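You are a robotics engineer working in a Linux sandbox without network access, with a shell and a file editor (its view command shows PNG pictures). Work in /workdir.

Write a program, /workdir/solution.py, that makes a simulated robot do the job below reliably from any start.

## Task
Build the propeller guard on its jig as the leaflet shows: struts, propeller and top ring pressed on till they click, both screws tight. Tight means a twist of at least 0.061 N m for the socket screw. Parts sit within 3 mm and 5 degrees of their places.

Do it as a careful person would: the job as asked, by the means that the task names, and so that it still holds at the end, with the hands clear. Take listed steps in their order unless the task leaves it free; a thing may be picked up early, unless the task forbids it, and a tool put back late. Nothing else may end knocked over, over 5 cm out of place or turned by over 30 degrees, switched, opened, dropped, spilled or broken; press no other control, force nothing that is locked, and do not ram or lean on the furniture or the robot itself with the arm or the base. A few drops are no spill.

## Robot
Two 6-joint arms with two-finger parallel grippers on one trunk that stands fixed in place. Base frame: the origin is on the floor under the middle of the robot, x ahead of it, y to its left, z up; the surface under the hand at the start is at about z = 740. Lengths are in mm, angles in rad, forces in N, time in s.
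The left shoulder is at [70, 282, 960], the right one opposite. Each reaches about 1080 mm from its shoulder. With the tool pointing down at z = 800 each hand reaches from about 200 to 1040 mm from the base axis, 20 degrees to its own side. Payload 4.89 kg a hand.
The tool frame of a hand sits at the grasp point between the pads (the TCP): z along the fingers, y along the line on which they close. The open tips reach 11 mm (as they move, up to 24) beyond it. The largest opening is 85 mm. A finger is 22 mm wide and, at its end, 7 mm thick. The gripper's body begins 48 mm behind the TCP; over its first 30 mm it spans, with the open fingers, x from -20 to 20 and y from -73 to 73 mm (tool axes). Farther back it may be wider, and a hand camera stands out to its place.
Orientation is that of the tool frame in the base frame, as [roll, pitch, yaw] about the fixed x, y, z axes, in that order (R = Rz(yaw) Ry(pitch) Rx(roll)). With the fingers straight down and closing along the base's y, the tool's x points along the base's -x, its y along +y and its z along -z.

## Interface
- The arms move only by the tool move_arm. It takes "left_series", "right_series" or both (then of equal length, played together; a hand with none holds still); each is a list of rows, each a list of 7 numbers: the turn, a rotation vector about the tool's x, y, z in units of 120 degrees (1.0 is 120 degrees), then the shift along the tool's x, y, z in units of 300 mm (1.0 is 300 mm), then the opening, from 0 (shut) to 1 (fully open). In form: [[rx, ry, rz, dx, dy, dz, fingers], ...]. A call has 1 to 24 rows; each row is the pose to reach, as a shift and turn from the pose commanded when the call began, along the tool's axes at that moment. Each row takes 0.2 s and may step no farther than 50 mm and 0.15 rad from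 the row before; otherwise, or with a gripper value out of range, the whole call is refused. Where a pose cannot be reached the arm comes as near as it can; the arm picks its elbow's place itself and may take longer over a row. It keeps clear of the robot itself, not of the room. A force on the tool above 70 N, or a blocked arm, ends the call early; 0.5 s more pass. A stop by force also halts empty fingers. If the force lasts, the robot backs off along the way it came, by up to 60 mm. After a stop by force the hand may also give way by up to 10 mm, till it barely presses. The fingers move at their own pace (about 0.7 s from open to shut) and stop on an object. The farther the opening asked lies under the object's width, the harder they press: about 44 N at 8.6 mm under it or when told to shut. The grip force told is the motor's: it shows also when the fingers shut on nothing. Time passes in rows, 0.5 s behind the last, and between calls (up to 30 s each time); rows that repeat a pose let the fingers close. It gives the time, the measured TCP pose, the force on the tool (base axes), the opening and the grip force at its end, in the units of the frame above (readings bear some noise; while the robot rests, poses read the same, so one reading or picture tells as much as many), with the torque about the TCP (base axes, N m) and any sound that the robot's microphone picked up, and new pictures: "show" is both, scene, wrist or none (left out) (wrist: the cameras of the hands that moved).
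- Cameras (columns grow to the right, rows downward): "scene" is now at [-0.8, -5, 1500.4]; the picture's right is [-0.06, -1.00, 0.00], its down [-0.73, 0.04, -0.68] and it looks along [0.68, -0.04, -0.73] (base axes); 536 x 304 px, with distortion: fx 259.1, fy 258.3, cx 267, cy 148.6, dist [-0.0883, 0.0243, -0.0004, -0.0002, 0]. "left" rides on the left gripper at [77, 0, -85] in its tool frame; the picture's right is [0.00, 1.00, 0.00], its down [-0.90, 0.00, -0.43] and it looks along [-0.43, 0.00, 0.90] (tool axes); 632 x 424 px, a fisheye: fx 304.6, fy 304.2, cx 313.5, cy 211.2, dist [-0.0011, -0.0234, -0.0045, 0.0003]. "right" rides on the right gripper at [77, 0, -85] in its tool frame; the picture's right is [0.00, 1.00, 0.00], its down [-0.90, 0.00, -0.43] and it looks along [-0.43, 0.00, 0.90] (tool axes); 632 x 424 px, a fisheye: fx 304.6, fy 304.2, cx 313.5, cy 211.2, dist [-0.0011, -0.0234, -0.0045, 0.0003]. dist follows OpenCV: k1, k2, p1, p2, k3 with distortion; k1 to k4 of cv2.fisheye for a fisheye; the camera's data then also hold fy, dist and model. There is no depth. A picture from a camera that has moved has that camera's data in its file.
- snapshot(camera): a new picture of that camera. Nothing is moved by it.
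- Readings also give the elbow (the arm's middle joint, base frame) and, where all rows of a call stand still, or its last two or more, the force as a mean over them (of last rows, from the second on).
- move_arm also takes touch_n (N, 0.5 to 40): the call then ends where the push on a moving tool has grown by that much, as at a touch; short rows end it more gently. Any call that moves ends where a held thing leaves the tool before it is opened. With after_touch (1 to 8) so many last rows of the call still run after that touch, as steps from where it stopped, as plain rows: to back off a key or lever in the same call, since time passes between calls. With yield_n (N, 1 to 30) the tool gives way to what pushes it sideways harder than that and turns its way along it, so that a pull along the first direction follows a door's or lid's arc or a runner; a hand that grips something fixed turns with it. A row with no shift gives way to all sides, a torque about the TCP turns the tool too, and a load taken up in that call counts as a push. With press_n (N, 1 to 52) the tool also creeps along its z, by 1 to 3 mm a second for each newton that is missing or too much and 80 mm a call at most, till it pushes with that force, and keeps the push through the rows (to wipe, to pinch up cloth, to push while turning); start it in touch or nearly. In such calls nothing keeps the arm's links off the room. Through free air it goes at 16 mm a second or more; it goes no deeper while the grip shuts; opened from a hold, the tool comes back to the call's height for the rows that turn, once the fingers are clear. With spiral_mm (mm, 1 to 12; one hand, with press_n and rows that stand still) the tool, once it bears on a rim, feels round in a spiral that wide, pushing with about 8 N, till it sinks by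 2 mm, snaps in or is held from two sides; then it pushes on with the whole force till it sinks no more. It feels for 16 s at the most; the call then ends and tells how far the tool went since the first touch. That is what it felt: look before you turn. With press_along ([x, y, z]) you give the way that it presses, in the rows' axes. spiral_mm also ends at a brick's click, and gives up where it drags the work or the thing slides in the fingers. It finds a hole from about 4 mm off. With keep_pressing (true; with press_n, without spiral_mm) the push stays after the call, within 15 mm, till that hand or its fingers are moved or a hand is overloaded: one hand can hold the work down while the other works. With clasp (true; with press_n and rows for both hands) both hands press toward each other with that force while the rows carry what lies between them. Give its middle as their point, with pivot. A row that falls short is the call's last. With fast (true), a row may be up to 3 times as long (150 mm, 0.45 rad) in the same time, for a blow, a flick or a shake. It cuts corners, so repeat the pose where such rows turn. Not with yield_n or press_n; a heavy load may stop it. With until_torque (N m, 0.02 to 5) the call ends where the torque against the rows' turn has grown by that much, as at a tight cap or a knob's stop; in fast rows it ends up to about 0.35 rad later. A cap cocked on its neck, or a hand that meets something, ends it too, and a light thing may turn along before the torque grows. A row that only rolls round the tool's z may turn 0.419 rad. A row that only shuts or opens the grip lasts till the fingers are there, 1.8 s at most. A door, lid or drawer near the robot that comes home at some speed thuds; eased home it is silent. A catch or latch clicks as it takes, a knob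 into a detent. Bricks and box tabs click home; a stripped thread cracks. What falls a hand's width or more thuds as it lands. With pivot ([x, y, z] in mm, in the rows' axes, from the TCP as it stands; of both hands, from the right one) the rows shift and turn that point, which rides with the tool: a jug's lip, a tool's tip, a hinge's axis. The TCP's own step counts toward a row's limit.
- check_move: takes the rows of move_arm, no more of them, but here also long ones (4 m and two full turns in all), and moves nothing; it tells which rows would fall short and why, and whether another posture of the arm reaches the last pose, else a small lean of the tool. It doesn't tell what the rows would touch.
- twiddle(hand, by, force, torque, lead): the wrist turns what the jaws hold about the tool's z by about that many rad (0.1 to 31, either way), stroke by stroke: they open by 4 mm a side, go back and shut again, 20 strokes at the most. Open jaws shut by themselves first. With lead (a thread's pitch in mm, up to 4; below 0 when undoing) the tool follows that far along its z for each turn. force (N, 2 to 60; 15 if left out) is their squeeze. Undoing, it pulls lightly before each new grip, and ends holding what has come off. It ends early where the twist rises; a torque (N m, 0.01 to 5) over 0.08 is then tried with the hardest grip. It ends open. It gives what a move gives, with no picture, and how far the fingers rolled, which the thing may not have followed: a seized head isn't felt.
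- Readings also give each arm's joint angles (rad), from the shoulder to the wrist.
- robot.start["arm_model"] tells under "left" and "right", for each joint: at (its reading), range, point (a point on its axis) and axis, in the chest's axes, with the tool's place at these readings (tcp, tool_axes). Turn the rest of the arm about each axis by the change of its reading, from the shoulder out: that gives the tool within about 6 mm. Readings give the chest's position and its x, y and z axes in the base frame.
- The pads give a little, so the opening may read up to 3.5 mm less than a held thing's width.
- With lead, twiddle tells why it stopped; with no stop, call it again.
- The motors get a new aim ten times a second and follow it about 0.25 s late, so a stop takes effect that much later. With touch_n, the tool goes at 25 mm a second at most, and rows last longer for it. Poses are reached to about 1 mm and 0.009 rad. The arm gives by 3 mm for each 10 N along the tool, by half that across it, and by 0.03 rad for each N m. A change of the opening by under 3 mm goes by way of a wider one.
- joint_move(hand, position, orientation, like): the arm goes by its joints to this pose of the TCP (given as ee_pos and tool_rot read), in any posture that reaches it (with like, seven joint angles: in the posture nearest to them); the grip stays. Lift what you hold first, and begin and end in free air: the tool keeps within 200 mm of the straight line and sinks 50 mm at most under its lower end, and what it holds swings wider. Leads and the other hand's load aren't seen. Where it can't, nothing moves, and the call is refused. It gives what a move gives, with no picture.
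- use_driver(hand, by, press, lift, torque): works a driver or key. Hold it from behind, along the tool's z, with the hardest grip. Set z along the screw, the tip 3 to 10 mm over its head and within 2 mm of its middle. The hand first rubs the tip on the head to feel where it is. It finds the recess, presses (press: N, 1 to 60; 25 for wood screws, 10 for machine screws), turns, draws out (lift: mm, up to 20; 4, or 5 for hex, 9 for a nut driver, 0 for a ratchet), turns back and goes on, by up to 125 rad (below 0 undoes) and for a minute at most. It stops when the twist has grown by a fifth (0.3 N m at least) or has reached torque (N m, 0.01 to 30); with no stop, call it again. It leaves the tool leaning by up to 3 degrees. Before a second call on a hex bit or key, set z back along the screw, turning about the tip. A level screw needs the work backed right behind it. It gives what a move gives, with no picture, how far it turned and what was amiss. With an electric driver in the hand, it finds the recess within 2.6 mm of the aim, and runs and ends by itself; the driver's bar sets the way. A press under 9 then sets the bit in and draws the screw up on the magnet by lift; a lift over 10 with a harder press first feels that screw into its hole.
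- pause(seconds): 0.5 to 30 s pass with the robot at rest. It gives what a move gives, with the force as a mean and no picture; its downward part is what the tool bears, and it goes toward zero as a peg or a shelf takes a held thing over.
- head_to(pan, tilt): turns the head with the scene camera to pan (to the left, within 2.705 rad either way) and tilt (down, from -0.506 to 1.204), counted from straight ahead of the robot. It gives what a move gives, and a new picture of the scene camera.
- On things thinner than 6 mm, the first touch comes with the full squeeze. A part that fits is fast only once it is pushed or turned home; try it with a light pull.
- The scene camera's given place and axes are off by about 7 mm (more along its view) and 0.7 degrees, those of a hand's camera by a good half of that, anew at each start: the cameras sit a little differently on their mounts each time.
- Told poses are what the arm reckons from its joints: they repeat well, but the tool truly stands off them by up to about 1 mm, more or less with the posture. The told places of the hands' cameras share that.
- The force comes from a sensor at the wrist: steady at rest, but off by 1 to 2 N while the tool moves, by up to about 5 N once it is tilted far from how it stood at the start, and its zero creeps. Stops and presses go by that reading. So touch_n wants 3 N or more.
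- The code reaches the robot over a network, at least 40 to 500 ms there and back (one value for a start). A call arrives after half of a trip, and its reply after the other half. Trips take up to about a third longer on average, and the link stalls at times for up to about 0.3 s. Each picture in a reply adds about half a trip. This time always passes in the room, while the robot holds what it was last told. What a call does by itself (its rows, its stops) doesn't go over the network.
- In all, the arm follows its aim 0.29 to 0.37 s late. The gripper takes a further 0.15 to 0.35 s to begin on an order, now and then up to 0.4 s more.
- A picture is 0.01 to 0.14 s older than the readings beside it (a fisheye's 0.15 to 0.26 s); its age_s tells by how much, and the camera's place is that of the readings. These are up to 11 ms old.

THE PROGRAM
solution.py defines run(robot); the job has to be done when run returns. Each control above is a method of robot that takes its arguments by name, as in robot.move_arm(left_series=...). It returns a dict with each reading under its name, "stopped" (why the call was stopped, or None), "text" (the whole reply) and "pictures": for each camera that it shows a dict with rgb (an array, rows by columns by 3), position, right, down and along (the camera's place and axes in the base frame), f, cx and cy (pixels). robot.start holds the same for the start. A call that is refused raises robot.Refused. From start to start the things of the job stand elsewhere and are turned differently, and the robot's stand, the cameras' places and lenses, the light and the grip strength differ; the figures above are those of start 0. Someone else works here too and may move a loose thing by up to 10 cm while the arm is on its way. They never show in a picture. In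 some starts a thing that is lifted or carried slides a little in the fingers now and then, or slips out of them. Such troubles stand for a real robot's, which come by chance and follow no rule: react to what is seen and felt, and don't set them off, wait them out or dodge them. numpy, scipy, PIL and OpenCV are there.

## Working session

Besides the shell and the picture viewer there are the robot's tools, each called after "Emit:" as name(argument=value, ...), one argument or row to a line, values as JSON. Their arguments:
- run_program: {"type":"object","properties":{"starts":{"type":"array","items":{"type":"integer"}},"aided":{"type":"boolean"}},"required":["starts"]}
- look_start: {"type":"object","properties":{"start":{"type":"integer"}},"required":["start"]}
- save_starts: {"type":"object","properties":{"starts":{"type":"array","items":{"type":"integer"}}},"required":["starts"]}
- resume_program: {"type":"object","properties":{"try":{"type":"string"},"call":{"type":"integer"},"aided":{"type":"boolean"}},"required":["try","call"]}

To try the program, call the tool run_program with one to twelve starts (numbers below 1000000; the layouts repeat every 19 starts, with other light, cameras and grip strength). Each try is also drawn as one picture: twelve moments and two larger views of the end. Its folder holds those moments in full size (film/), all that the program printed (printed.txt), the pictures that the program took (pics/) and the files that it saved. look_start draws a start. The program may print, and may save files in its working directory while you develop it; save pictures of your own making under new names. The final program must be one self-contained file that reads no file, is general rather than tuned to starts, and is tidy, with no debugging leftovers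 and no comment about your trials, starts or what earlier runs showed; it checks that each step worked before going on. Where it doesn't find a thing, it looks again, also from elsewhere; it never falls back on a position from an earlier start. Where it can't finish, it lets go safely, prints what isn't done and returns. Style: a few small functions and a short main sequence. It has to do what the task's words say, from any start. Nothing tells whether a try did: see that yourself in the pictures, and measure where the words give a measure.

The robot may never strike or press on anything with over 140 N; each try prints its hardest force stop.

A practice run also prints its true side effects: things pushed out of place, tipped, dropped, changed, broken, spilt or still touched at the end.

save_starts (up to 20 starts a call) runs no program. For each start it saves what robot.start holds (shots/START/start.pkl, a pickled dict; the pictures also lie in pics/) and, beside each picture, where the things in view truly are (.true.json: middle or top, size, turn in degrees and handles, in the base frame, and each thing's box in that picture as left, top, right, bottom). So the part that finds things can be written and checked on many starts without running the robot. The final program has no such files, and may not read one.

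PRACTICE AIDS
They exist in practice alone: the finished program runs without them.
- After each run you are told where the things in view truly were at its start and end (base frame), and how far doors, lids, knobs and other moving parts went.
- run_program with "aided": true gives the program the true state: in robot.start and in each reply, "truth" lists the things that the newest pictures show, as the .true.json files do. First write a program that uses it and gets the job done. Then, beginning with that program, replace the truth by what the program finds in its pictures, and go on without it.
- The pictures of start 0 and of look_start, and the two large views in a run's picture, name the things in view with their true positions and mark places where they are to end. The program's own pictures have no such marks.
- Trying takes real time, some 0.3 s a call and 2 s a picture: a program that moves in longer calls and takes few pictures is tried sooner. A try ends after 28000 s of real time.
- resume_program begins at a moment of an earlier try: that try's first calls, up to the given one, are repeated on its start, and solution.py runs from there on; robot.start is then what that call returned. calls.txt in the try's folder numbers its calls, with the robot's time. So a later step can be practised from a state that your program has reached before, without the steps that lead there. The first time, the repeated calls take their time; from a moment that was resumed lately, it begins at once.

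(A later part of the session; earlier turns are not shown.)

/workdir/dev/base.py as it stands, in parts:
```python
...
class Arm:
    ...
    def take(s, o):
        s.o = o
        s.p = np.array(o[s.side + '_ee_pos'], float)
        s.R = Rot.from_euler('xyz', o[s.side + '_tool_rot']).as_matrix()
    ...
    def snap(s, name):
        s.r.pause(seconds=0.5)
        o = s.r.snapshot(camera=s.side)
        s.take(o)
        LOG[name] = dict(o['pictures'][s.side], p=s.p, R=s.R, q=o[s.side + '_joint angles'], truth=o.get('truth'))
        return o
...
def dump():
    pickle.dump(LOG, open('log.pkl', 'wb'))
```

Emit:
run_program(
  starts=[0],
)

```text
start 0: the program crashed; ended at 8 s after 5 calls; force stops 0; side effects: none; picture: runs/003_start0/film.png
truly, at the start (base frame, mm): spoked middle ring middle [789.0, 328.0, 751.0], turned -94.0 degrees; carbon arm tube middle [587.0, 20.0, 760.0], turned -90.0 degrees; motor clamp middle [585.0, -216.0, 761.0], turned -101.0 degrees; guard strut middle [593.0, 408.0, 802.0], turned -90.0 degrees; guard strut middle [593.0, 362.0, 802.0], turned -90.0 degrees; guard strut middle [593.0, 317.0, 802.0], turned -90.0 degrees; guard strut middle [593.0, 272.0, 802.0], turned -90.0 degrees; guard strut middle [593.0, 227.0, 802.0], turned -90.0 degrees; guard strut middle [593.0, 182.0, 802.0], turned -90.0 degrees; socket screw middle [825.0, -149.0, 750.0], turned -173.0 degrees; socket screw middle [777.0, 171.0, 750.0], turned 120.0 degrees; white propeller middle [850.0, -388.0, 755.0], turned 113.0 degrees; top guard ring middle [790.0, -344.0, 747.0], turned -81.0 degrees; lower guard ring middle [763.0, 0.0, 754.0], turned -90.0 degrees; red hex key middle [885.0, -172.0, 797.0], turned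 -90.0 degrees
truly, at the end (base frame, mm): spoked middle ring middle [789.0, 328.0, 751.0], turned -94.0 degrees; carbon arm tube middle [587.0, 20.0, 760.0], turned -90.0 degrees; motor clamp middle [585.0, -216.0, 761.0], turned -101.0 degrees; guard strut middle [593.0, 408.0, 802.0], turned -90.0 degrees; guard strut middle [593.0, 362.0, 802.0], turned -90.0 degrees; guard strut middle [593.0, 317.0, 802.0], turned -90.0 degrees; guard strut middle [593.0, 272.0, 802.0], turned -90.0 degrees; guard strut middle [593.0, 227.0, 802.0], turned -90.0 degrees; guard strut middle [593.0, 182.0, 802.0], turned -90.0 degrees; socket screw middle [825.0, -149.0, 750.0], turned -173.0 degrees; socket screw middle [777.0, 171.0, 750.0], turned 120.0 degrees; white propeller middle [850.0, -388.0, 755.0], turned 113.0 degrees; top guard ring middle [790.0, -344.0, 747.0], turned -81.0 degrees; lower guard ring middle [763.0, 0.0, 754.0], turned -90.0 degrees; red hex key middle [885.0, -172.0, 797.0], turned -90.0 degrees; leaflet middle [1066.0, 115.0, 873.0], turned -100.0 degrees
Traceback (most recent call last):
  File "solution.py", line 47, in run
    A.go([763, 0, z], down(yaw)); A.snap(f'cal_{A.side}{k}'); k += 1
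                                  ~~~~~~^^^^^^^^^^^^^^^^^^^^
  File "solution.py", line 31, in snap
    s.take(o)
    ~~~~~~^^^
  File "solution.py", line 14, in take
    s.p = np.array(o[s.side + '_ee_pos'], float)
                   ~^^^^^^^^^^^^^^^^^^^^
KeyError: 'left_ee_pos'
```

```bash
cd /workdir; python3 - <<'E'
for f in ('dev/base.py','solution.py'):
    s=open(f).read()
    s=s.replace("""        s.r.pause(seconds=0.5)
        o = s.r.snapshot(camera=s.side)
        s.take(o)
""","""        s.take(s.r.pause(seconds=0.5))
        o = s.r.snapshot(camera=s.side)
""").replace("q=o[s.side + '_joint angles']","q=s.o[s.side + '_joint angles']")
    open(f,'w').write(s)
E
```

```text
(no output)
```

Emit:
run_program(
  starts=[0],
  aided=true,
)

```text
start 0: the program ran to its end; ended at 331 s after 225 calls; force stops 0; side effects: none; picture: runs/004_start0/film.png
truly, at the start (base frame, mm): spoked middle ring middle [789.0, 328.0, 751.0], turned -94.0 degrees; carbon arm tube middle [587.0, 20.0, 760.0], turned -90.0 degrees; motor clamp middle [585.0, -216.0, 761.0], turned -101.0 degrees; guard strut middle [593.0, 408.0, 802.0], turned -90.0 degrees; guard strut middle [593.0, 362.0, 802.0], turned -90.0 degrees; guard strut middle [593.0, 317.0, 802.0], turned -90.0 degrees; guard strut middle [593.0, 272.0, 802.0], turned -90.0 degrees; guard strut middle [593.0, 227.0, 802.0], turned -90.0 degrees; guard strut middle [593.0, 182.0, 802.0], turned -90.0 degrees; socket screw middle [825.0, -149.0, 750.0], turned -173.0 degrees; socket screw middle [777.0, 171.0, 750.0], turned 120.0 degrees; white propeller middle [850.0, -388.0, 755.0], turned 113.0 degrees; top guard ring middle [790.0, -344.0, 747.0], turned -81.0 degrees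; lower guard ring middle [763.0, 0.0, 754.0], turned -90.0 degrees; red hex key middle [885.0, -172.0, 797.0], turned -90.0 degrees
truly, at the end (base frame, mm): spoked middle ring middle [789.0, 328.0, 751.0], turned -94.0 degrees; carbon arm tube middle [587.0, 20.0, 760.0], turned -90.0 degrees; motor clamp middle [585.0, -216.0, 761.0], turned -101.0 degrees; guard strut middle [593.0, 408.0, 802.0], turned -90.0 degrees; guard strut middle [593.0, 362.0, 802.0], turned -90.0 degrees; guard strut middle [593.0, 317.0, 802.0], turned -90.0 degrees; guard strut middle [593.0, 272.0, 802.0], turned -90.0 degrees; guard strut middle [593.0, 228.0, 802.0], turned -90.0 degrees; guard strut middle [593.0, 182.0, 802.0], turned -90.0 degrees; socket screw middle [825.0, -149.0, 750.0], turned -173.0 degrees; socket screw middle [777.0, 171.0, 750.0], turned 120.0 degrees; white propeller middle [850.0, -388.0, 755.0], turned 113.0 degrees; top guard ring middle [790.0, -344.0, 747.0], turned -81.0 degrees; red hex key middle [885.0, -172.0, 797.0], turned -90.0 degrees
```

```bash
cd /workdir; ls runs/004_start0; cat runs/004_start0/printed.txt; cat > dev/show.py <<'E'
import sys, pickle, argparse, numpy as np
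from PIL import Image, ImageDraw
a=argparse.ArgumentParser();a.add_argument('log');a.add_argument('names',nargs='+');a.add_argument('-o',default='/tmp/m.png');a.add_argument('-c',type=int,default=2);a.add_argument('-s',type=float,default=1);a.add_argument('-r',type=int,default=0);a.add_argument('--crop');a.add_argument('-g',type=float,default=1)
a=a.parse_args()
L=pickle.load(open(a.log,'rb'))
ims=[]
for n in a.names:
    crop=a.crop
    if ':' in n: n,crop=n.split(':')
    x=L[n]['rgb']
    if a.g!=1: x=(255*(x/255.)**a.g).astype(np.uint8)
    im=Image.fromarray(x)
    if crop: im=im.crop(tuple(map(int,crop.split(','))))
    if a.r: im=im.rotate(a.r,expand=True)
    im=im.resize((int(im.width*a.s),int(im.height*a.s)),Image.BICUBIC)
    ImageDraw.Draw(im).text((3,3),n,fill=(255,255,0)); ims.append(im)
w=max(i.width for i in ims);h=max(i.height for i in ims);cols=a.c
W=Image.new('RGB',(w*cols,h*((len(ims)+cols-1)//cols)))
for k,i in enumerate(ims): W.paste(i,((k%cols)*w,(k//cols)*h))
W.save(a.o)
E
python3 dev/show.py runs/004_start0/log.pkl leaf0 leaf1 leaf2 leaf3 leaf4 leaf5 --crop 130,20,500,330 -r 180 -c 3 -s 1.5 -g 0.8
```

```text
calls.txt
film
film.png
log.pkl
pics
printed.txt
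solution.py
```

View /tmp/m.png

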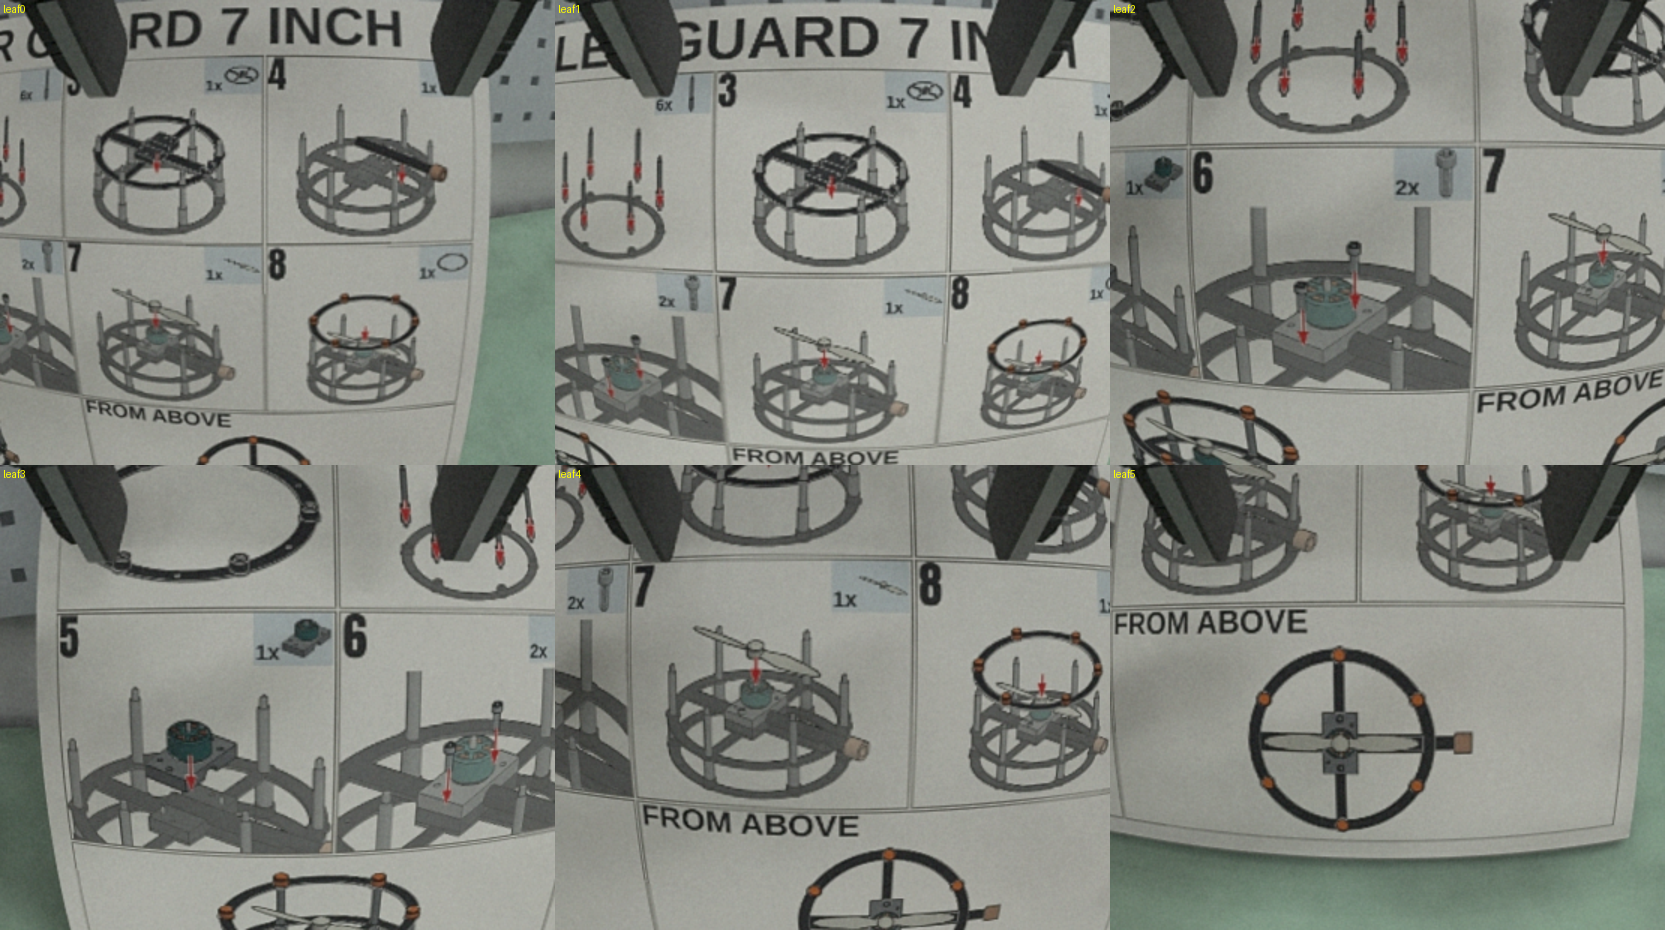

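```bash
cd /workdir; python3 dev/show.py runs/004_start0/log.pkl strut0 strut1 screw0 mid0 mid1 mid2 mid3 sock0 tube0 --crop 80,60,560,424 -c 3 -s 1.1 -g 0.6;  python3 dev/show.py runs/004_start0/log.pkl clamp0 clamp1 clamp2 tube2 prop0 prop1 prop2 key0 peg0 --crop 80,60,560,424 -c 3 -s 1.1 -g 0.7 -o /tmp/m2.png
```

```text
(no output)
```

View /tmp/m.png

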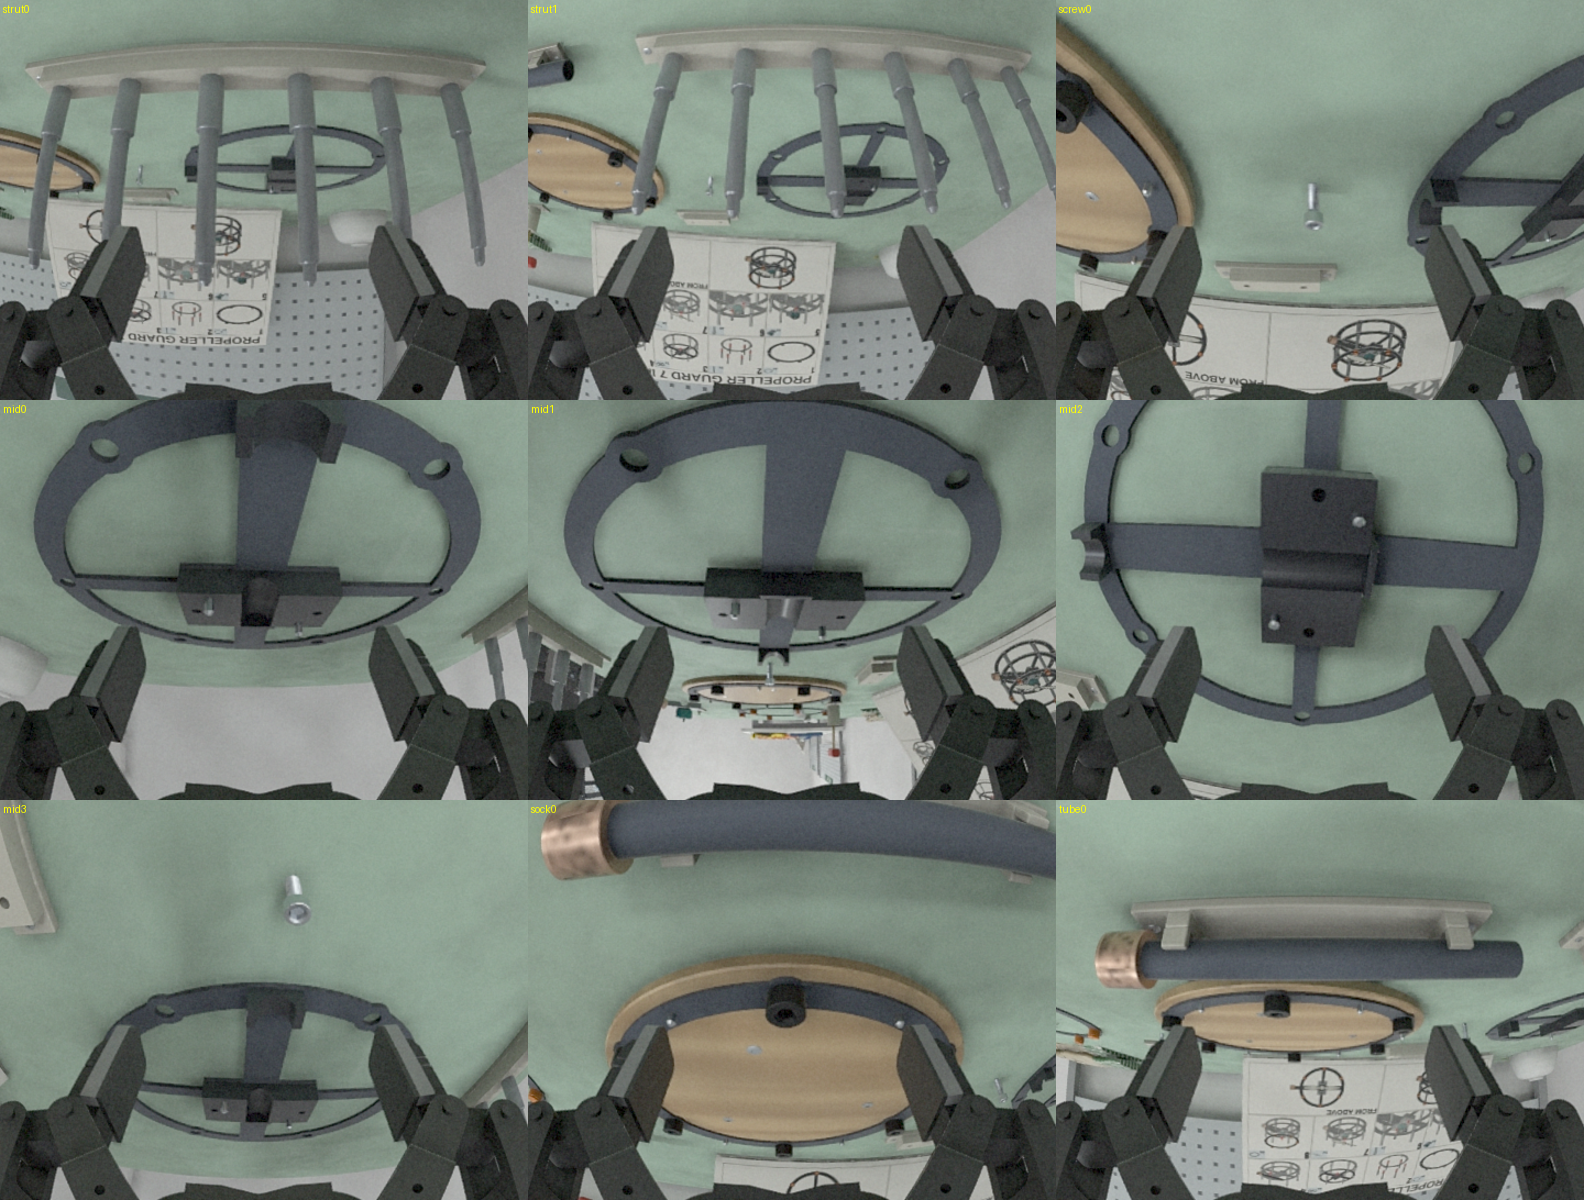

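View /tmp/m2.png

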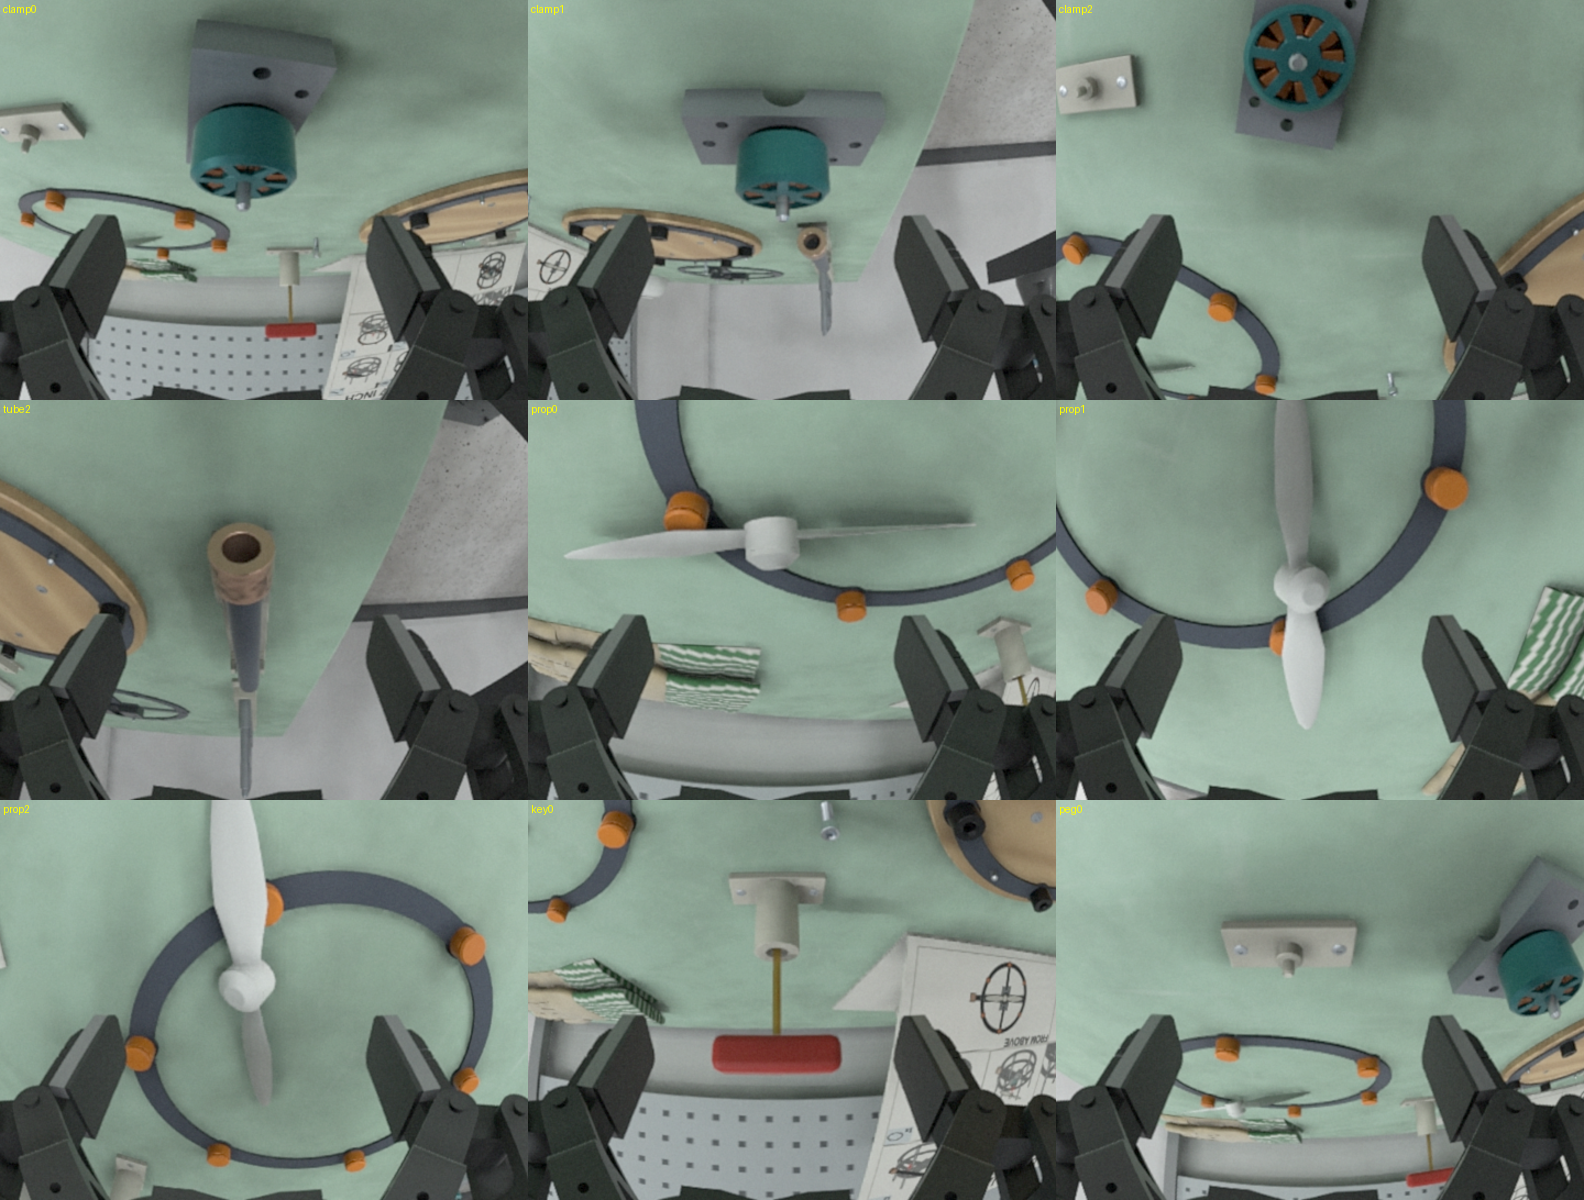

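```bash
cd /workdir; cat > dev/vis.py <<'E'
import numpy as np, cv2
from scipy.spatial.transform import Rotation as Rot
from scipy.optimize import least_squares

def frame(p=(0,0,0), w=(0,0,0)):
    T = np.eye(4); T[:3,:3] = Rot.from_rotvec(w).as_matrix(); T[:3,3] = p; return T
def apply(T, P): return P @ T[:3,:3].T + T[:3,3]
inv = np.linalg.inv

class View:
    def __init__(s, d, mount=np.eye(4)):
        s.d = d; s.rgb = d['rgb']
        s.told = np.eye(4); u,_,vt = np.linalg.svd(np.c_[d['right'], d['down'], d['along']]); s.told[:3,:3] = u@vt; s.told[:3,3] = d['position']
        s.T = s.told @ mount
        s.f = np.array([d['f'], d['fy']]); s.c = np.array([d['cx'], d['cy']]); s.k = np.array(d['dist'])
        s.img = cv2.GaussianBlur(s.rgb.astype(np.float32), (0,0), 0.7)
    def pix(s, C):
        r = np.hypot(C[...,0], C[...,1]) + 1e-9; t = np.arctan2(r, C[...,2]); t2 = t*t
        td = t*(1 + t2*(s.k[0] + t2*(s.k[1] + t2*(s.k[2] + t2*s.k[3]))))
        return C[...,:2]*(td/r)[...,None]*s.f + s.c
    def project(s, P): return s.pix(apply(inv(s.T), P))
    def rays(s, uv):
        q = (np.asarray(uv,float) - s.c)/s.f; td = np.hypot(q[...,0], q[...,1]) + 1e-9; t = td.copy()
        for _ in range(12):
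            t2=t*t; t = td/(1 + t2*(s.k[0] + t2*(s.k[1] + t2*(s.k[2] + t2*s.k[3]))))
        C = np.concatenate([q*(np.sin(t)/td)[...,None], np.cos(t)[...,None]], -1)
        return C @ s.T[:3,:3].T
    def at(s, uv, z):
        r = s.rays(uv); return s.T[:3,3] + r*((z - s.T[2,3])/r[...,2])[...,None]
    def top(s, c, half, z, res):
        g = np.arange(-half, half+1e-6, res); X,Y = np.meshgrid(c[0]-g, c[1]-g, indexing='ij')
        uv = s.project(np.stack([X,Y,np.full_like(X,z)],-1)).astype(np.float32)
        return cv2.remap(s.rgb, uv[...,0], uv[...,1], cv2.INTER_CUBIC)

def rod(r, z0, z1, x=0, y=0, r1=None, n=24):
    a = np.arange(n)*2*np.pi/n; r1 = r if r1 is None else r1
    return np.r_[np.c_[x+r*np.cos(a), y+r*np.sin(a), np.full(n,z0)], np.c_[x+r1*np.cos(a), y+r1*np.sin(a), np.full(n,z1)]]
def box(x0,x1,y0,y1,z0,z1): return np.array([[x,y,z] for x in (x0,x1) for y in (y0,y1) for z in (z0,z1)],float)
def hoop(r0,r1,z0,z1,n=72):
    return [np.array([[r*np.cos(a), r*np.sin(a), z] for a in (k*2*np.pi/n,(k+1)*2*np.pi/n) for r in (r0,r1) for z in (z0,z1)]) for k in range(n)]

def outline(view, pieces, T, gap=4.0):
    """silhouette samples as (i, j, t), normals"""
    M = inv(view.T) @ T; V = np.concatenate(pieces); C = apply(M, V)
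    mask = np.zeros((view.rgb.shape[0]*2, view.rgb.shape[1]*2), np.uint8)
    I,J,TT = [],[],[]; o = 0
    for pc in pieces:
        c = C[o:o+len(pc)]
        if c[:,2].min() > 5:
            h = cv2.convexHull((c[:,:2]/c[:,2:]*300).astype(np.float32), returnPoints=False)[:,0] + o
            a, b = h, np.roll(h,-1); uv = view.pix(C[h])
            n = np.maximum(1,(np.linalg.norm(uv-np.roll(uv,-1,0),axis=1)/gap).astype(int))
            i, j = np.repeat(a,n), np.repeat(b,n); k = np.concatenate([np.arange(m) for m in n]); nn=np.repeat(n,n)
            poly = view.pix(C[i] + (C[j]-C[i])*(k/nn)[:,None])
            cv2.fillPoly(mask, [np.round((poly*2+0.5)*8).astype(np.int32)], 1, shift=3)
            I.append(i); J.append(j); TT.append((k+0.5)/nn)
        o += len(pc)
    I,J,TT = map(np.concatenate,(I,J,TT))
    P = C[I] + (C[J]-C[I])*TT[:,None]; uv = view.pix(P); tg = view.pix(P + (C[J]-C[I])*0.01) - uv
    nr = np.c_[tg[:,1], -tg[:,0]]; nr /= np.linalg.norm(nr,axis=1,keepdims=True)+1e-12
    h,w = view.rgb.shape[:2]
    ok = (uv[:,0]>4)&(uv[:,0]<w-5)&(uv[:,1]>4)&(uv[:,1]<h-5)&(np.linalg.norm(uv-view.c,axis=1)<305)
    for d in (1.2, 2.5):
        q = np.clip(np.round((uv+nr*d)*2+0.5).astype(int), 0, [2*w-1,2*h-1]); ok &= mask[q[:,1],q[:,0]]==0
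    ok &= ~((uv[:,1]>258)&(np.abs(uv[:,0]-313)>85))
    return I[ok],J[ok],TT[ok],uv[ok],nr[ok]

def edges(view, uv, nr, reach, pol=None):
    s = np.arange(-reach-1, reach+1.01, 0.5)
    q = (uv[:,None]+nr[:,None]*s[None,:,None]).astype(np.float32)
    prof = cv2.remap(view.img, q[...,0], q[...,1], cv2.INTER_LINEAR, borderMode=cv2.BORDER_REPLICATE)
    g = prof[:,2:]-prof[:,:-2]; s = s[1:-1]
    g = np.linalg.norm(g,axis=2) if pol is None else np.maximum(g@np.array(pol,float),0)
    k = np.argmax((g*np.exp(-0.5*(s/reach)**2))[:,1:-1],1)+1; r = np.arange(len(k))
    for _ in range(2):
        k = np.clip(k + (g[r,k+1]>g[r,k]).astype(int) - (g[r,k-1]>g[r,k]).astype(int), 1, len(s)-2)
    a,b,c = g[r,k-1],g[r,k],g[r,k+1]
    off = s[k] + 0.25*np.clip((a-c)/np.minimum(a-2*b+c,-1e-6),-1,1)
    return off, (b>=a)&(b>=c)&(b>4)

def fit(build, x0, views, reaches=(8,5,3,2,2), pol=None, verbose=True, prior=None):
    """build(x) -> pieces, T, list of camera poses"""
    x = np.array(x0,float)
    for reach in reaches:
        pieces,T,cams = build(x); obs=[]
        for v,c in zip(views,cams):
            v.T = c; I,J,t,uv,nr = outline(v,pieces,T); off,ok = edges(v,uv,nr,reach,pol)
            obs.append((I[ok],J[ok],t[ok],(uv+nr*off[:,None])[ok],nr[ok]))
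        def res(x, each=False):
            pieces,T,cams = build(x); V = apply(T,np.concatenate(pieces)); out=[]
            for v,c,(I,J,t,uv,nr) in zip(views,cams,obs):
                out.append(((v.pix(apply(inv(c),V[I]+(V[J]-V[I])*t[:,None]))-uv)*nr).sum(1))
            if each: return out
            return np.concatenate(out+[(x-np.array(x0))*(0.02 if prior is None else prior)])
        r = least_squares(res,x,loss='cauchy',f_scale=reach/6,x_scale='jac',max_nfev=15); x = r.x
    if verbose: print('median |res|', [f'{np.median(np.abs(e)):.2f}' for e in res(x,True)], 'n', [len(o[0]) for o in obs])
    for v,c in zip(views,build(x)[2]): v.T=c
    return x

def overlay(view, pieces, T, scale=3, gamma=0.6, pad=12):
    I,J,t,uv,nr = outline(view,pieces,T,gap=3)
    x0,y0 = np.maximum(uv.min(0)-pad,0).astype(int); x1,y1 = (uv.max(0)+pad).astype(int)
    im = (255*(view.rgb[y0:y1,x0:x1]/255.)**gamma).astype(np.uint8)
    if scale>20: scale = scale/max(im.shape[:2])
    im = cv2.resize(im,None,fx=scale,fy=scale,interpolation=cv2.INTER_CUBIC)
    for u in uv: cv2.circle(im,tuple(np.round(((u-[x0,y0]+0.5)*scale-0.5)*8).astype(int)),7,(255,0,0),-1,cv2.LINE_AA,3)
    return im
def tile(ims,out='/tmp/m.png',cols=3):
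    h=max(i.shape[0] for i in ims);w=max(i.shape[1] for i in ims)
    W=np.zeros((h*((len(ims)+cols-1)//cols),w*cols,3),np.uint8)
    for k,i in enumerate(ims): W[(k//cols)*h:(k//cols)*h+i.shape[0],(k%cols)*w:(k%cols)*w+i.shape[1]]=i
    cv2.imwrite(out,W[...,::-1])
E
cat > dev/cal0.py <<'E'
import sys; sys.path.insert(0,'/workdir/dev')
from vis import *
import pickle
np.set_printoptions(precision=3,suppress=True,linewidth=150)
L=pickle.load(open('/workdir/runs/004_start0/log.pkl','rb'))
def lower(g):
    r0,r1,t,R,rs,h=g
    return hoop(r0,r1,0,t)+[rod(rs,0,h,R*np.cos(a),R*np.sin(a)) for a in np.arange(6)*np.pi/3]
M={}
for side in ('left','right'):
    views=[View(L[f'cal_{side}{k}']) for k in range(12)]
    for k in (0,2,5,10):
        d=L[f'cal_{side}{k}']; Tt=np.eye(4);Tt[:3,:3]=d['R'];Tt[:3,3]=d['p']
        X=inv(Tt)@views[k].told; print(X[:3,3],Rot.from_matrix(X[:3,:3]).as_rotvec())
    g0=[93.5,107.5,3,101,9,12]
    def build(x): return lower(g0), frame(x[:3],x[3:6]), [v.told@frame(x[6:9],x[9:12]) for v in views]
    x=fit(build,[763,0,748,0,0,0]+[0]*6,views,reaches=(14,10,6,4),pol=(.6,.6,.3)); print(x)
    def build(x): return lower(x[12:18]), frame(x[:3],x[3:6]), [v.told@frame(x[6:9],x[9:12]) for v in views]
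    x=fit(build,list(x)+g0,views,reaches=(4,3,2,2),pol=(.6,.6,.3)); print(side,x)
    M[side]=frame(x[6:9],x[9:12])
    pcs,T,_=build(x)
    # per-view residual pose
    for v in views:
        c=v.T.copy()
        y=fit(lambda y:(pcs,frame(y[:3],x[3:6]+np.r_[0,0,y[3]]),[c]),list(x[:3])+[0],[v],reaches=(2,2),pol=(.6,.6,.3),verbose=False); print('   ',y-np.r_[x[:3],0])
pickle.dump(M,open('/workdir/dev/mount0.pkl','wb'))
tile([overlay(views[k],pcs,T,700) for k in (1,3)],cols=2)
E
time python3 dev/cal0.py
```

```text
[ 76.5   -0.01 -85.6 ] [-0.35  -0.348  1.541]
[ 76.479  -0.2   -85.453] [-0.349 -0.349  1.541]
[ 76.65   -0.271 -85.647] [-0.349 -0.351  1.542]
[ 76.079   0.027 -85.148] [-0.35  -0.349  1.542]
median |res| ['0.29', '0.29', '0.28', '0.31', '0.31', '0.30', '0.31', '0.32', '0.29', '0.28', '0.34', '0.31'] n [403, 399, 400, 402, 420, 402, 368, 405, 401, 408, 322, 322]
[763.638   0.481 749.057   0.001  -0.001  -0.004  -0.535  -1.113   2.53   -0.004   0.004   0.006]
median |res| ['0.13', '0.21', '0.20', '0.16', '0.18', '0.15', '0.19', '0.18', '0.17', '0.13', '0.17', '0.15'] n [425, 411, 417, 413, 431, 414, 370, 415, 412, 422, 331, 336]
left [763.66    0.443 749.193   0.002  -0.     -0.002  -0.456  -1.232   2.057  -0.004   0.003   0.006  93.864 108.076   2.051 100.262   8.74   11.408]
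    [ 0.03  -0.024  0.163  0.001]
    [ 0.108 -0.107  0.208  0.001]
    [-0.103  0.04  -0.146  0.001]
    [ 0.019 -0.009  0.224 -0.001]
    [-0.06   0.016 -0.161 -0.   ]
    [0.123 0.052 0.202 0.   ]
    [ 0.047  0.229 -0.225  0.   ]
    [-0.067  0.133  0.066  0.001]
    [ 0.093 -0.032 -0.19   0.001]
    [ 0.043 -0.076 -0.154  0.   ]
    [-0.104 -0.084 -0.036 -0.   ]
    [-0.137 -0.158  0.059 -0.   ]
[ 76.999   1.28  -85.099] [-0.35  -0.348  1.543]
[ 75.881   0.251 -85.203] [-0.351 -0.349  1.543]
[ 75.887   0.478 -84.999] [-0.351 -0.351  1.543]
[ 76.615   1.196 -84.81 ] [-0.351 -0.348  1.543]
median |res| ['0.31', '0.31', '0.26', '0.30', '0.29', '0.34', '0.26', '0.27', '0.29', '0.25', '0.37', '0.32'] n [399, 402, 403, 399, 402, 397, 359, 397, 400, 397, 297, 309]
[763.057   1.366 748.661  -0.      0.001  -0.009   3.419   4.811  11.342   0.002   0.007   0.001]
median |res| ['0.19', '0.18', '0.16', '0.17', '0.15', '0.15', '0.16', '0.15', '0.13', '0.15', '0.17', '0.20'] n [415, 422, 423, 419, 423, 412, 377, 414, 416, 417, 306, 324]
right [763.034   1.305 748.874   0.001   0.     -0.      3.586   4.755  11.083   0.002   0.006   0.002  93.767 108.001   1.877 100.133   8.655  11.435]
    [-0.113  0.079 -0.194 -0.   ]
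    [-0.097 -0.085  0.098  0.001]
    [ 0.107 -0.04   0.083 -0.   ]
    [-0.118  0.029  0.053 -0.   ]
    [ 0.077 -0.01  -0.045 -0.001]
    [-0.024  0.084  0.137 -0.   ]
    [ 0.012 -0.013 -0.13   0.002]
    [-0.094 -0.    -0.146 -0.   ]
    [ 0.056 -0.023 -0.072  0.   ]
    [ 0.017  0.034 -0.124 -0.   ]
    [ 0.173  0.01  -0.004 -0.   ]
    [ 0.173 -0.024  0.263 -0.   ]
real	0m6.617s
user	0m10.287s
sys	0m0.316s
```

View /tmp/m.png

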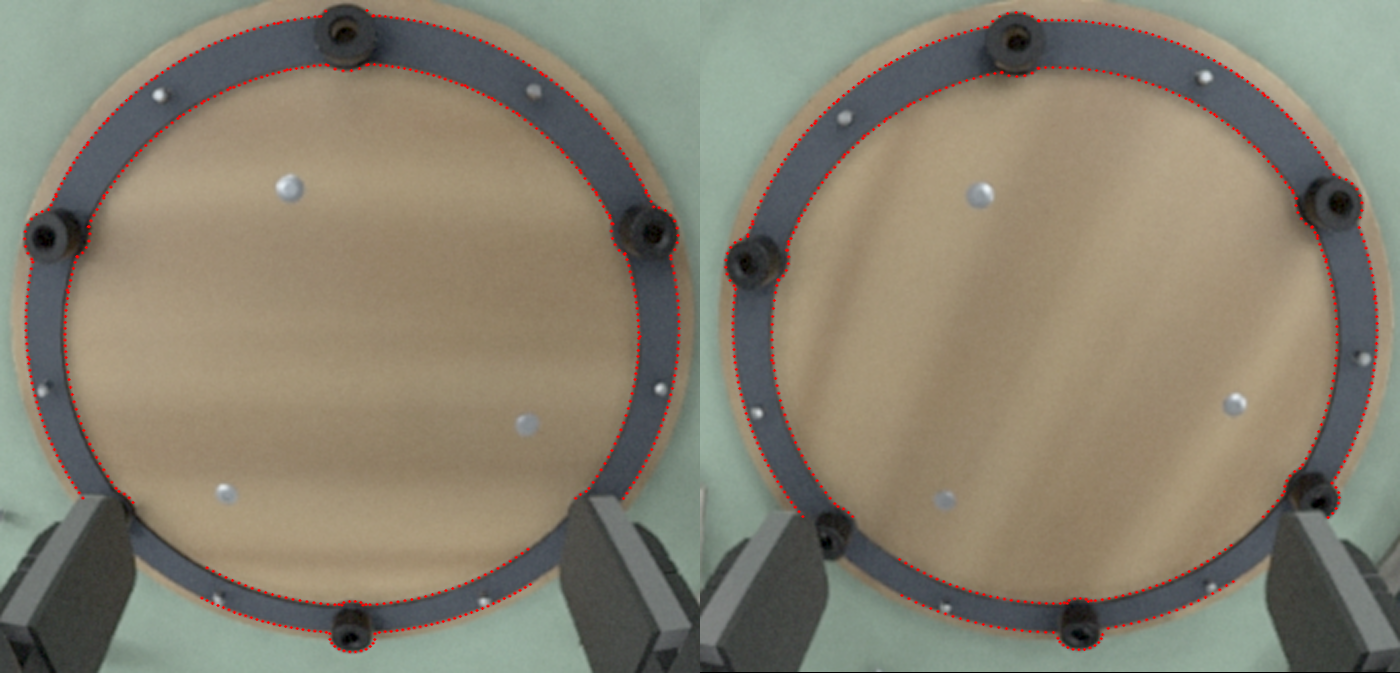

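```bash
cd /workdir; cat > dev/cal1.py <<'E'
import sys; sys.path.insert(0,'/workdir/dev')
from vis import *
import pickle
np.set_printoptions(precision=2,suppress=True,linewidth=170)
L=pickle.load(open('/workdir/runs/004_start0/log.pkl','rb'))
def lower(g):
    r0,r1,t,R,rs,h=g
    return hoop(r0,r1,0,t)+[rod(rs,0,h,R*np.cos(a),R*np.sin(a)) for a in np.arange(6)*np.pi/3]
for side in ('left','right'):
    names=[n for n in L if L[n]['q'] is not None and n.startswith('cal_'+side)]
    views=[View(L[n]) for n in names]
    Ts=[];Xs=[]
    for n,v in zip(names,views):
        d=L[n]; Tt=np.eye(4);Tt[:3,:3]=d['R'];Tt[:3,3]=d['p']; Ts.append(Tt)
        X=inv(Tt)@v.told; Xs.append(X)
        print(n,d['p'],X[:3,3],Rot.from_matrix(X[:3,:3]@Xs[0][:3,:3].T).as_rotvec()*1000,'base diff',Tt[:3,:3]@(X[:3,3]-[76.5,0,-85.4]),np.array(d['q']))
    g0=[93.8,108,2,100.2,8.7,11.4]
    for mode in ('cam','tool'):
        base=[v.told for v in views] if mode=='cam' else [T@Xs[0] for T in Ts]
        def build(x): return lower(g0), frame(x[:3],x[3:6]), [b@frame(x[6:9],x[9:12]) for b in base]
        x=fit(build,[763,0,748,0,0,0]+[0]*6,views,reaches=(14,10,6,4,2,2),pol=(.6,.6,.3)); print(mode,x[:3],x[3:6]*1000,x[6:9],x[9:]*1000)
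E
time python3 dev/cal1.py
```

```text
cal_left0 [764.5   1.  900.3] [ 76.5   -0.01 -85.6 ] [0. 0. 0.] base diff [ 0.   -0.01  0.2 ] [0.37 0.88 0.   0.92 1.8  1.57 0.37]
cal_left1 [762.   -1.  840.1] [ 76.1    0.09 -85.7 ] [-0.02  0.31  0.31] base diff [0.4  0.09 0.3 ] [0.38 0.93 0.   0.99 1.92 1.57 0.38]
cal_left2 [763.3   0.  849.9] [ 76.48  -0.2  -85.45] [1.39 0.67 0.88] base diff [ 0.18 -0.09  0.05] [0.37 0.92 0.   0.98 1.9  1.57 1.38]
cal_left3 [763.5   0.3 850. ] [ 77.01  -0.55 -85.72] [1.27 0.1  0.64] base diff [ 0.71 -0.24  0.32] [0.37 0.92 0.   0.99 1.9  1.57 2.38]
cal_left4 [763.    0.3 850.1] [ 77.28  -0.13 -85.4 ] [1.79 1.04 1.43] base diff [ 0.75 -0.23  0.  ] [0.38 0.92 0.   0.99 1.9  1.57 3.06]
cal_left5 [763.3   0.1 919.9] [ 76.65  -0.27 -85.65] [ 2.55 -0.66  1.75] base diff [ 0.24 -0.19  0.25] [0.37 0.86 0.   0.9  1.76 1.57 1.78]
cal_left6 [763.2  -0.  959.9] [ 76.55   0.27 -85.5 ] [-1.18 -1.37  0.06] base diff [-0.05  0.27  0.1 ] [0.37 0.85 0.   0.83 1.67 1.57 0.37]
cal_left7 [763.2   0.6 850.2] [ 76.61   0.21 -85.65] [-1.75  2.63  0.77] base diff [0.12 0.21 0.25] [ 0.37  0.92  0.    0.99  1.9   1.57 -0.62]
cal_left8 [762.9   0.2 850.2] [ 77.11   0.64 -85.39] [0.47 2.16 1.98] base diff [ 0.83  0.28 -0.01] [ 0.38  0.92  0.    0.98  1.9   1.57 -1.62]
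cal_left9 [762.7   0.5 899.8] [ 76.5    0.28 -85.49] [0.41 1.03 0.38] base diff [0.26 0.1  0.1 ] [ 0.38  0.87  0.    0.93  1.8   1.58 -0.83]
cal_left10 [762.7  -0.7 900. ] [ 76.08   0.03 -85.15] [ 0.56 -0.24  1.63] base diff [ 0.48  0.03 -0.09] [0.41 0.75 0.   1.28 2.35 1.71 0.4 ]
cal_left11 [763.3  -0.4 900.2] [ 76.64   0.08 -85.49] [-1.09 -1.05  1.18] base diff [-0.11  0.08  0.12] [0.35 1.06 0.   0.53 1.36 1.48 0.34]
median |res| ['0.14', '0.20', '0.19', '0.16', '0.18', '0.16', '0.19', '0.19', '0.17', '0.13', '0.17', '0.17'] n [427, 413, 419, 416, 433, 417, 370, 419, 413, 422, 332, 336]
cam [763.66   0.44 749.3 ] [ 1.74 -0.45 -1.59] [-0.45 -1.22  2.13] [-4.23  3.26  5.61]
median |res| ['0.20', '0.17', '0.21', '0.13', '0.17', '0.19', '0.28', '0.17', '0.12', '0.33', '0.21', '0.22'] n [426, 412, 421, 417, 432, 414, 371, 413, 416, 429, 329, 346]
tool [763.04   0.2  748.74] [0.26 0.72 2.67] [-0.65 -2.33  2.54] [-5.62  3.76  2.4 ]
cal_right0 [764.1  -1.4 899.3] [ 77.     1.28 -85.1 ] [0. 0. 0.] base diff [-0.5   1.28 -0.3 ] [0.37 0.88 0.   0.93 1.8  1.57 0.37]
cal_right1 [762.2   0.9 839. ] [ 77.1    1.08 -85.3 ] [-0.29 -0.   -0.16] base diff [-0.6   1.08 -0.1 ] [0.38 0.93 0.   1.   1.92 1.57 0.38]
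cal_right2 [762.8  -0.  850.8] [ 75.88   0.25 -85.2 ] [-0.41 -1.42  0.03] base diff [ 0.13  0.66 -0.2 ] [ 0.38  0.92  0.    0.99  1.9   1.57 -0.62]
cal_right3 [763.5   0.1 849.9] [ 75.79  -0.33 -85.1 ] [ 2.03 -1.11  0.18] base diff [-0.    0.79 -0.3 ] [ 0.37  0.92  0.    0.98  1.9   1.57 -1.63]
cal_right4 [762.9   0.3 849.8] [ 76.24  -0.99 -85.3 ] [ 2.09 -0.24 -0.96] base diff [ 0.09  1.02 -0.1 ] [ 0.38  0.92  0.    0.98  1.9   1.57 -2.42]
cal_right5 [763.1  -0.6 919.8] [ 75.89   0.48 -85.  ] [ 0.8  -2.03  0.85] base diff [-0.37  0.68 -0.4 ] [ 0.37  0.86  0.    0.9   1.76  1.57 -1.03]
cal_right6 [763.2  -0.  960. ] [ 76.96   1.09 -85.21] [-0.42  0.87 -1.12] base diff [-0.46  1.09 -0.19] [0.37 0.84 0.   0.83 1.68 1.57 0.37]
cal_right7 [762.8   0.2 850. ] [ 77.74   0.55 -85.06] [0.37 1.76 0.6 ] base diff [-0.21  1.33 -0.35] [0.38 0.92 0.   0.98 1.9  1.57 1.38]
cal_right8 [762.9   0.3 850. ] [ 77.7   -0.4  -85.26] [ 0.52  2.42 -0.71] base diff [ 0.14  1.26 -0.15] [0.38 0.92 0.   0.98 1.9  1.57 2.38]
cal_right9 [762.9  -0.5 900.5] [ 77.75   0.04 -85.2 ] [ 0.68  0.99 -1.02] base diff [-0.42  1.18 -0.2 ] [0.37 0.87 0.   0.93 1.81 1.57 1.57]
cal_right10 [763.1  -0.5 900. ] [ 76.61   1.2  -84.81] [-0.82 -1.01 -0.03] base diff [ 0.09  1.2  -0.59] [0.41 0.75 0.   1.28 2.36 1.71 0.39]
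cal_right11 [763.1   0.4 899.5] [ 76.95   0.83 -85.52] [ 0.85 -0.39 -1.88] base diff [-0.41  0.83  0.23] [0.35 1.06 0.   0.53 1.36 1.49 0.34]
median |res| ['0.19', '0.18', '0.15', '0.16', '0.15', '0.17', '0.17', '0.14', '0.12', '0.14', '0.17', '0.19'] n [414, 415, 418, 415, 418, 412, 375, 410, 413, 413, 304, 324]
cam [763.04   1.31 748.81] [ 0.92  0.65 -0.53] [ 3.6   4.74 11.05] [1.91 6.03 1.76]
median |res| ['0.14', '0.14', '0.20', '0.18', '0.28', '0.16', '0.33', '0.14', '0.31', '0.28', '0.18', '0.15'] n [423, 417, 424, 414, 426, 412, 377, 415, 420, 416, 309, 326]
tool [763.17  -0.03 748.27] [-0.62  2.45 -5.55] [ 2.5   4.47 11.54] [0.95 3.71 5.62]
real	0m6.064s
user	0m11.091s
sys	0m0.143s
```

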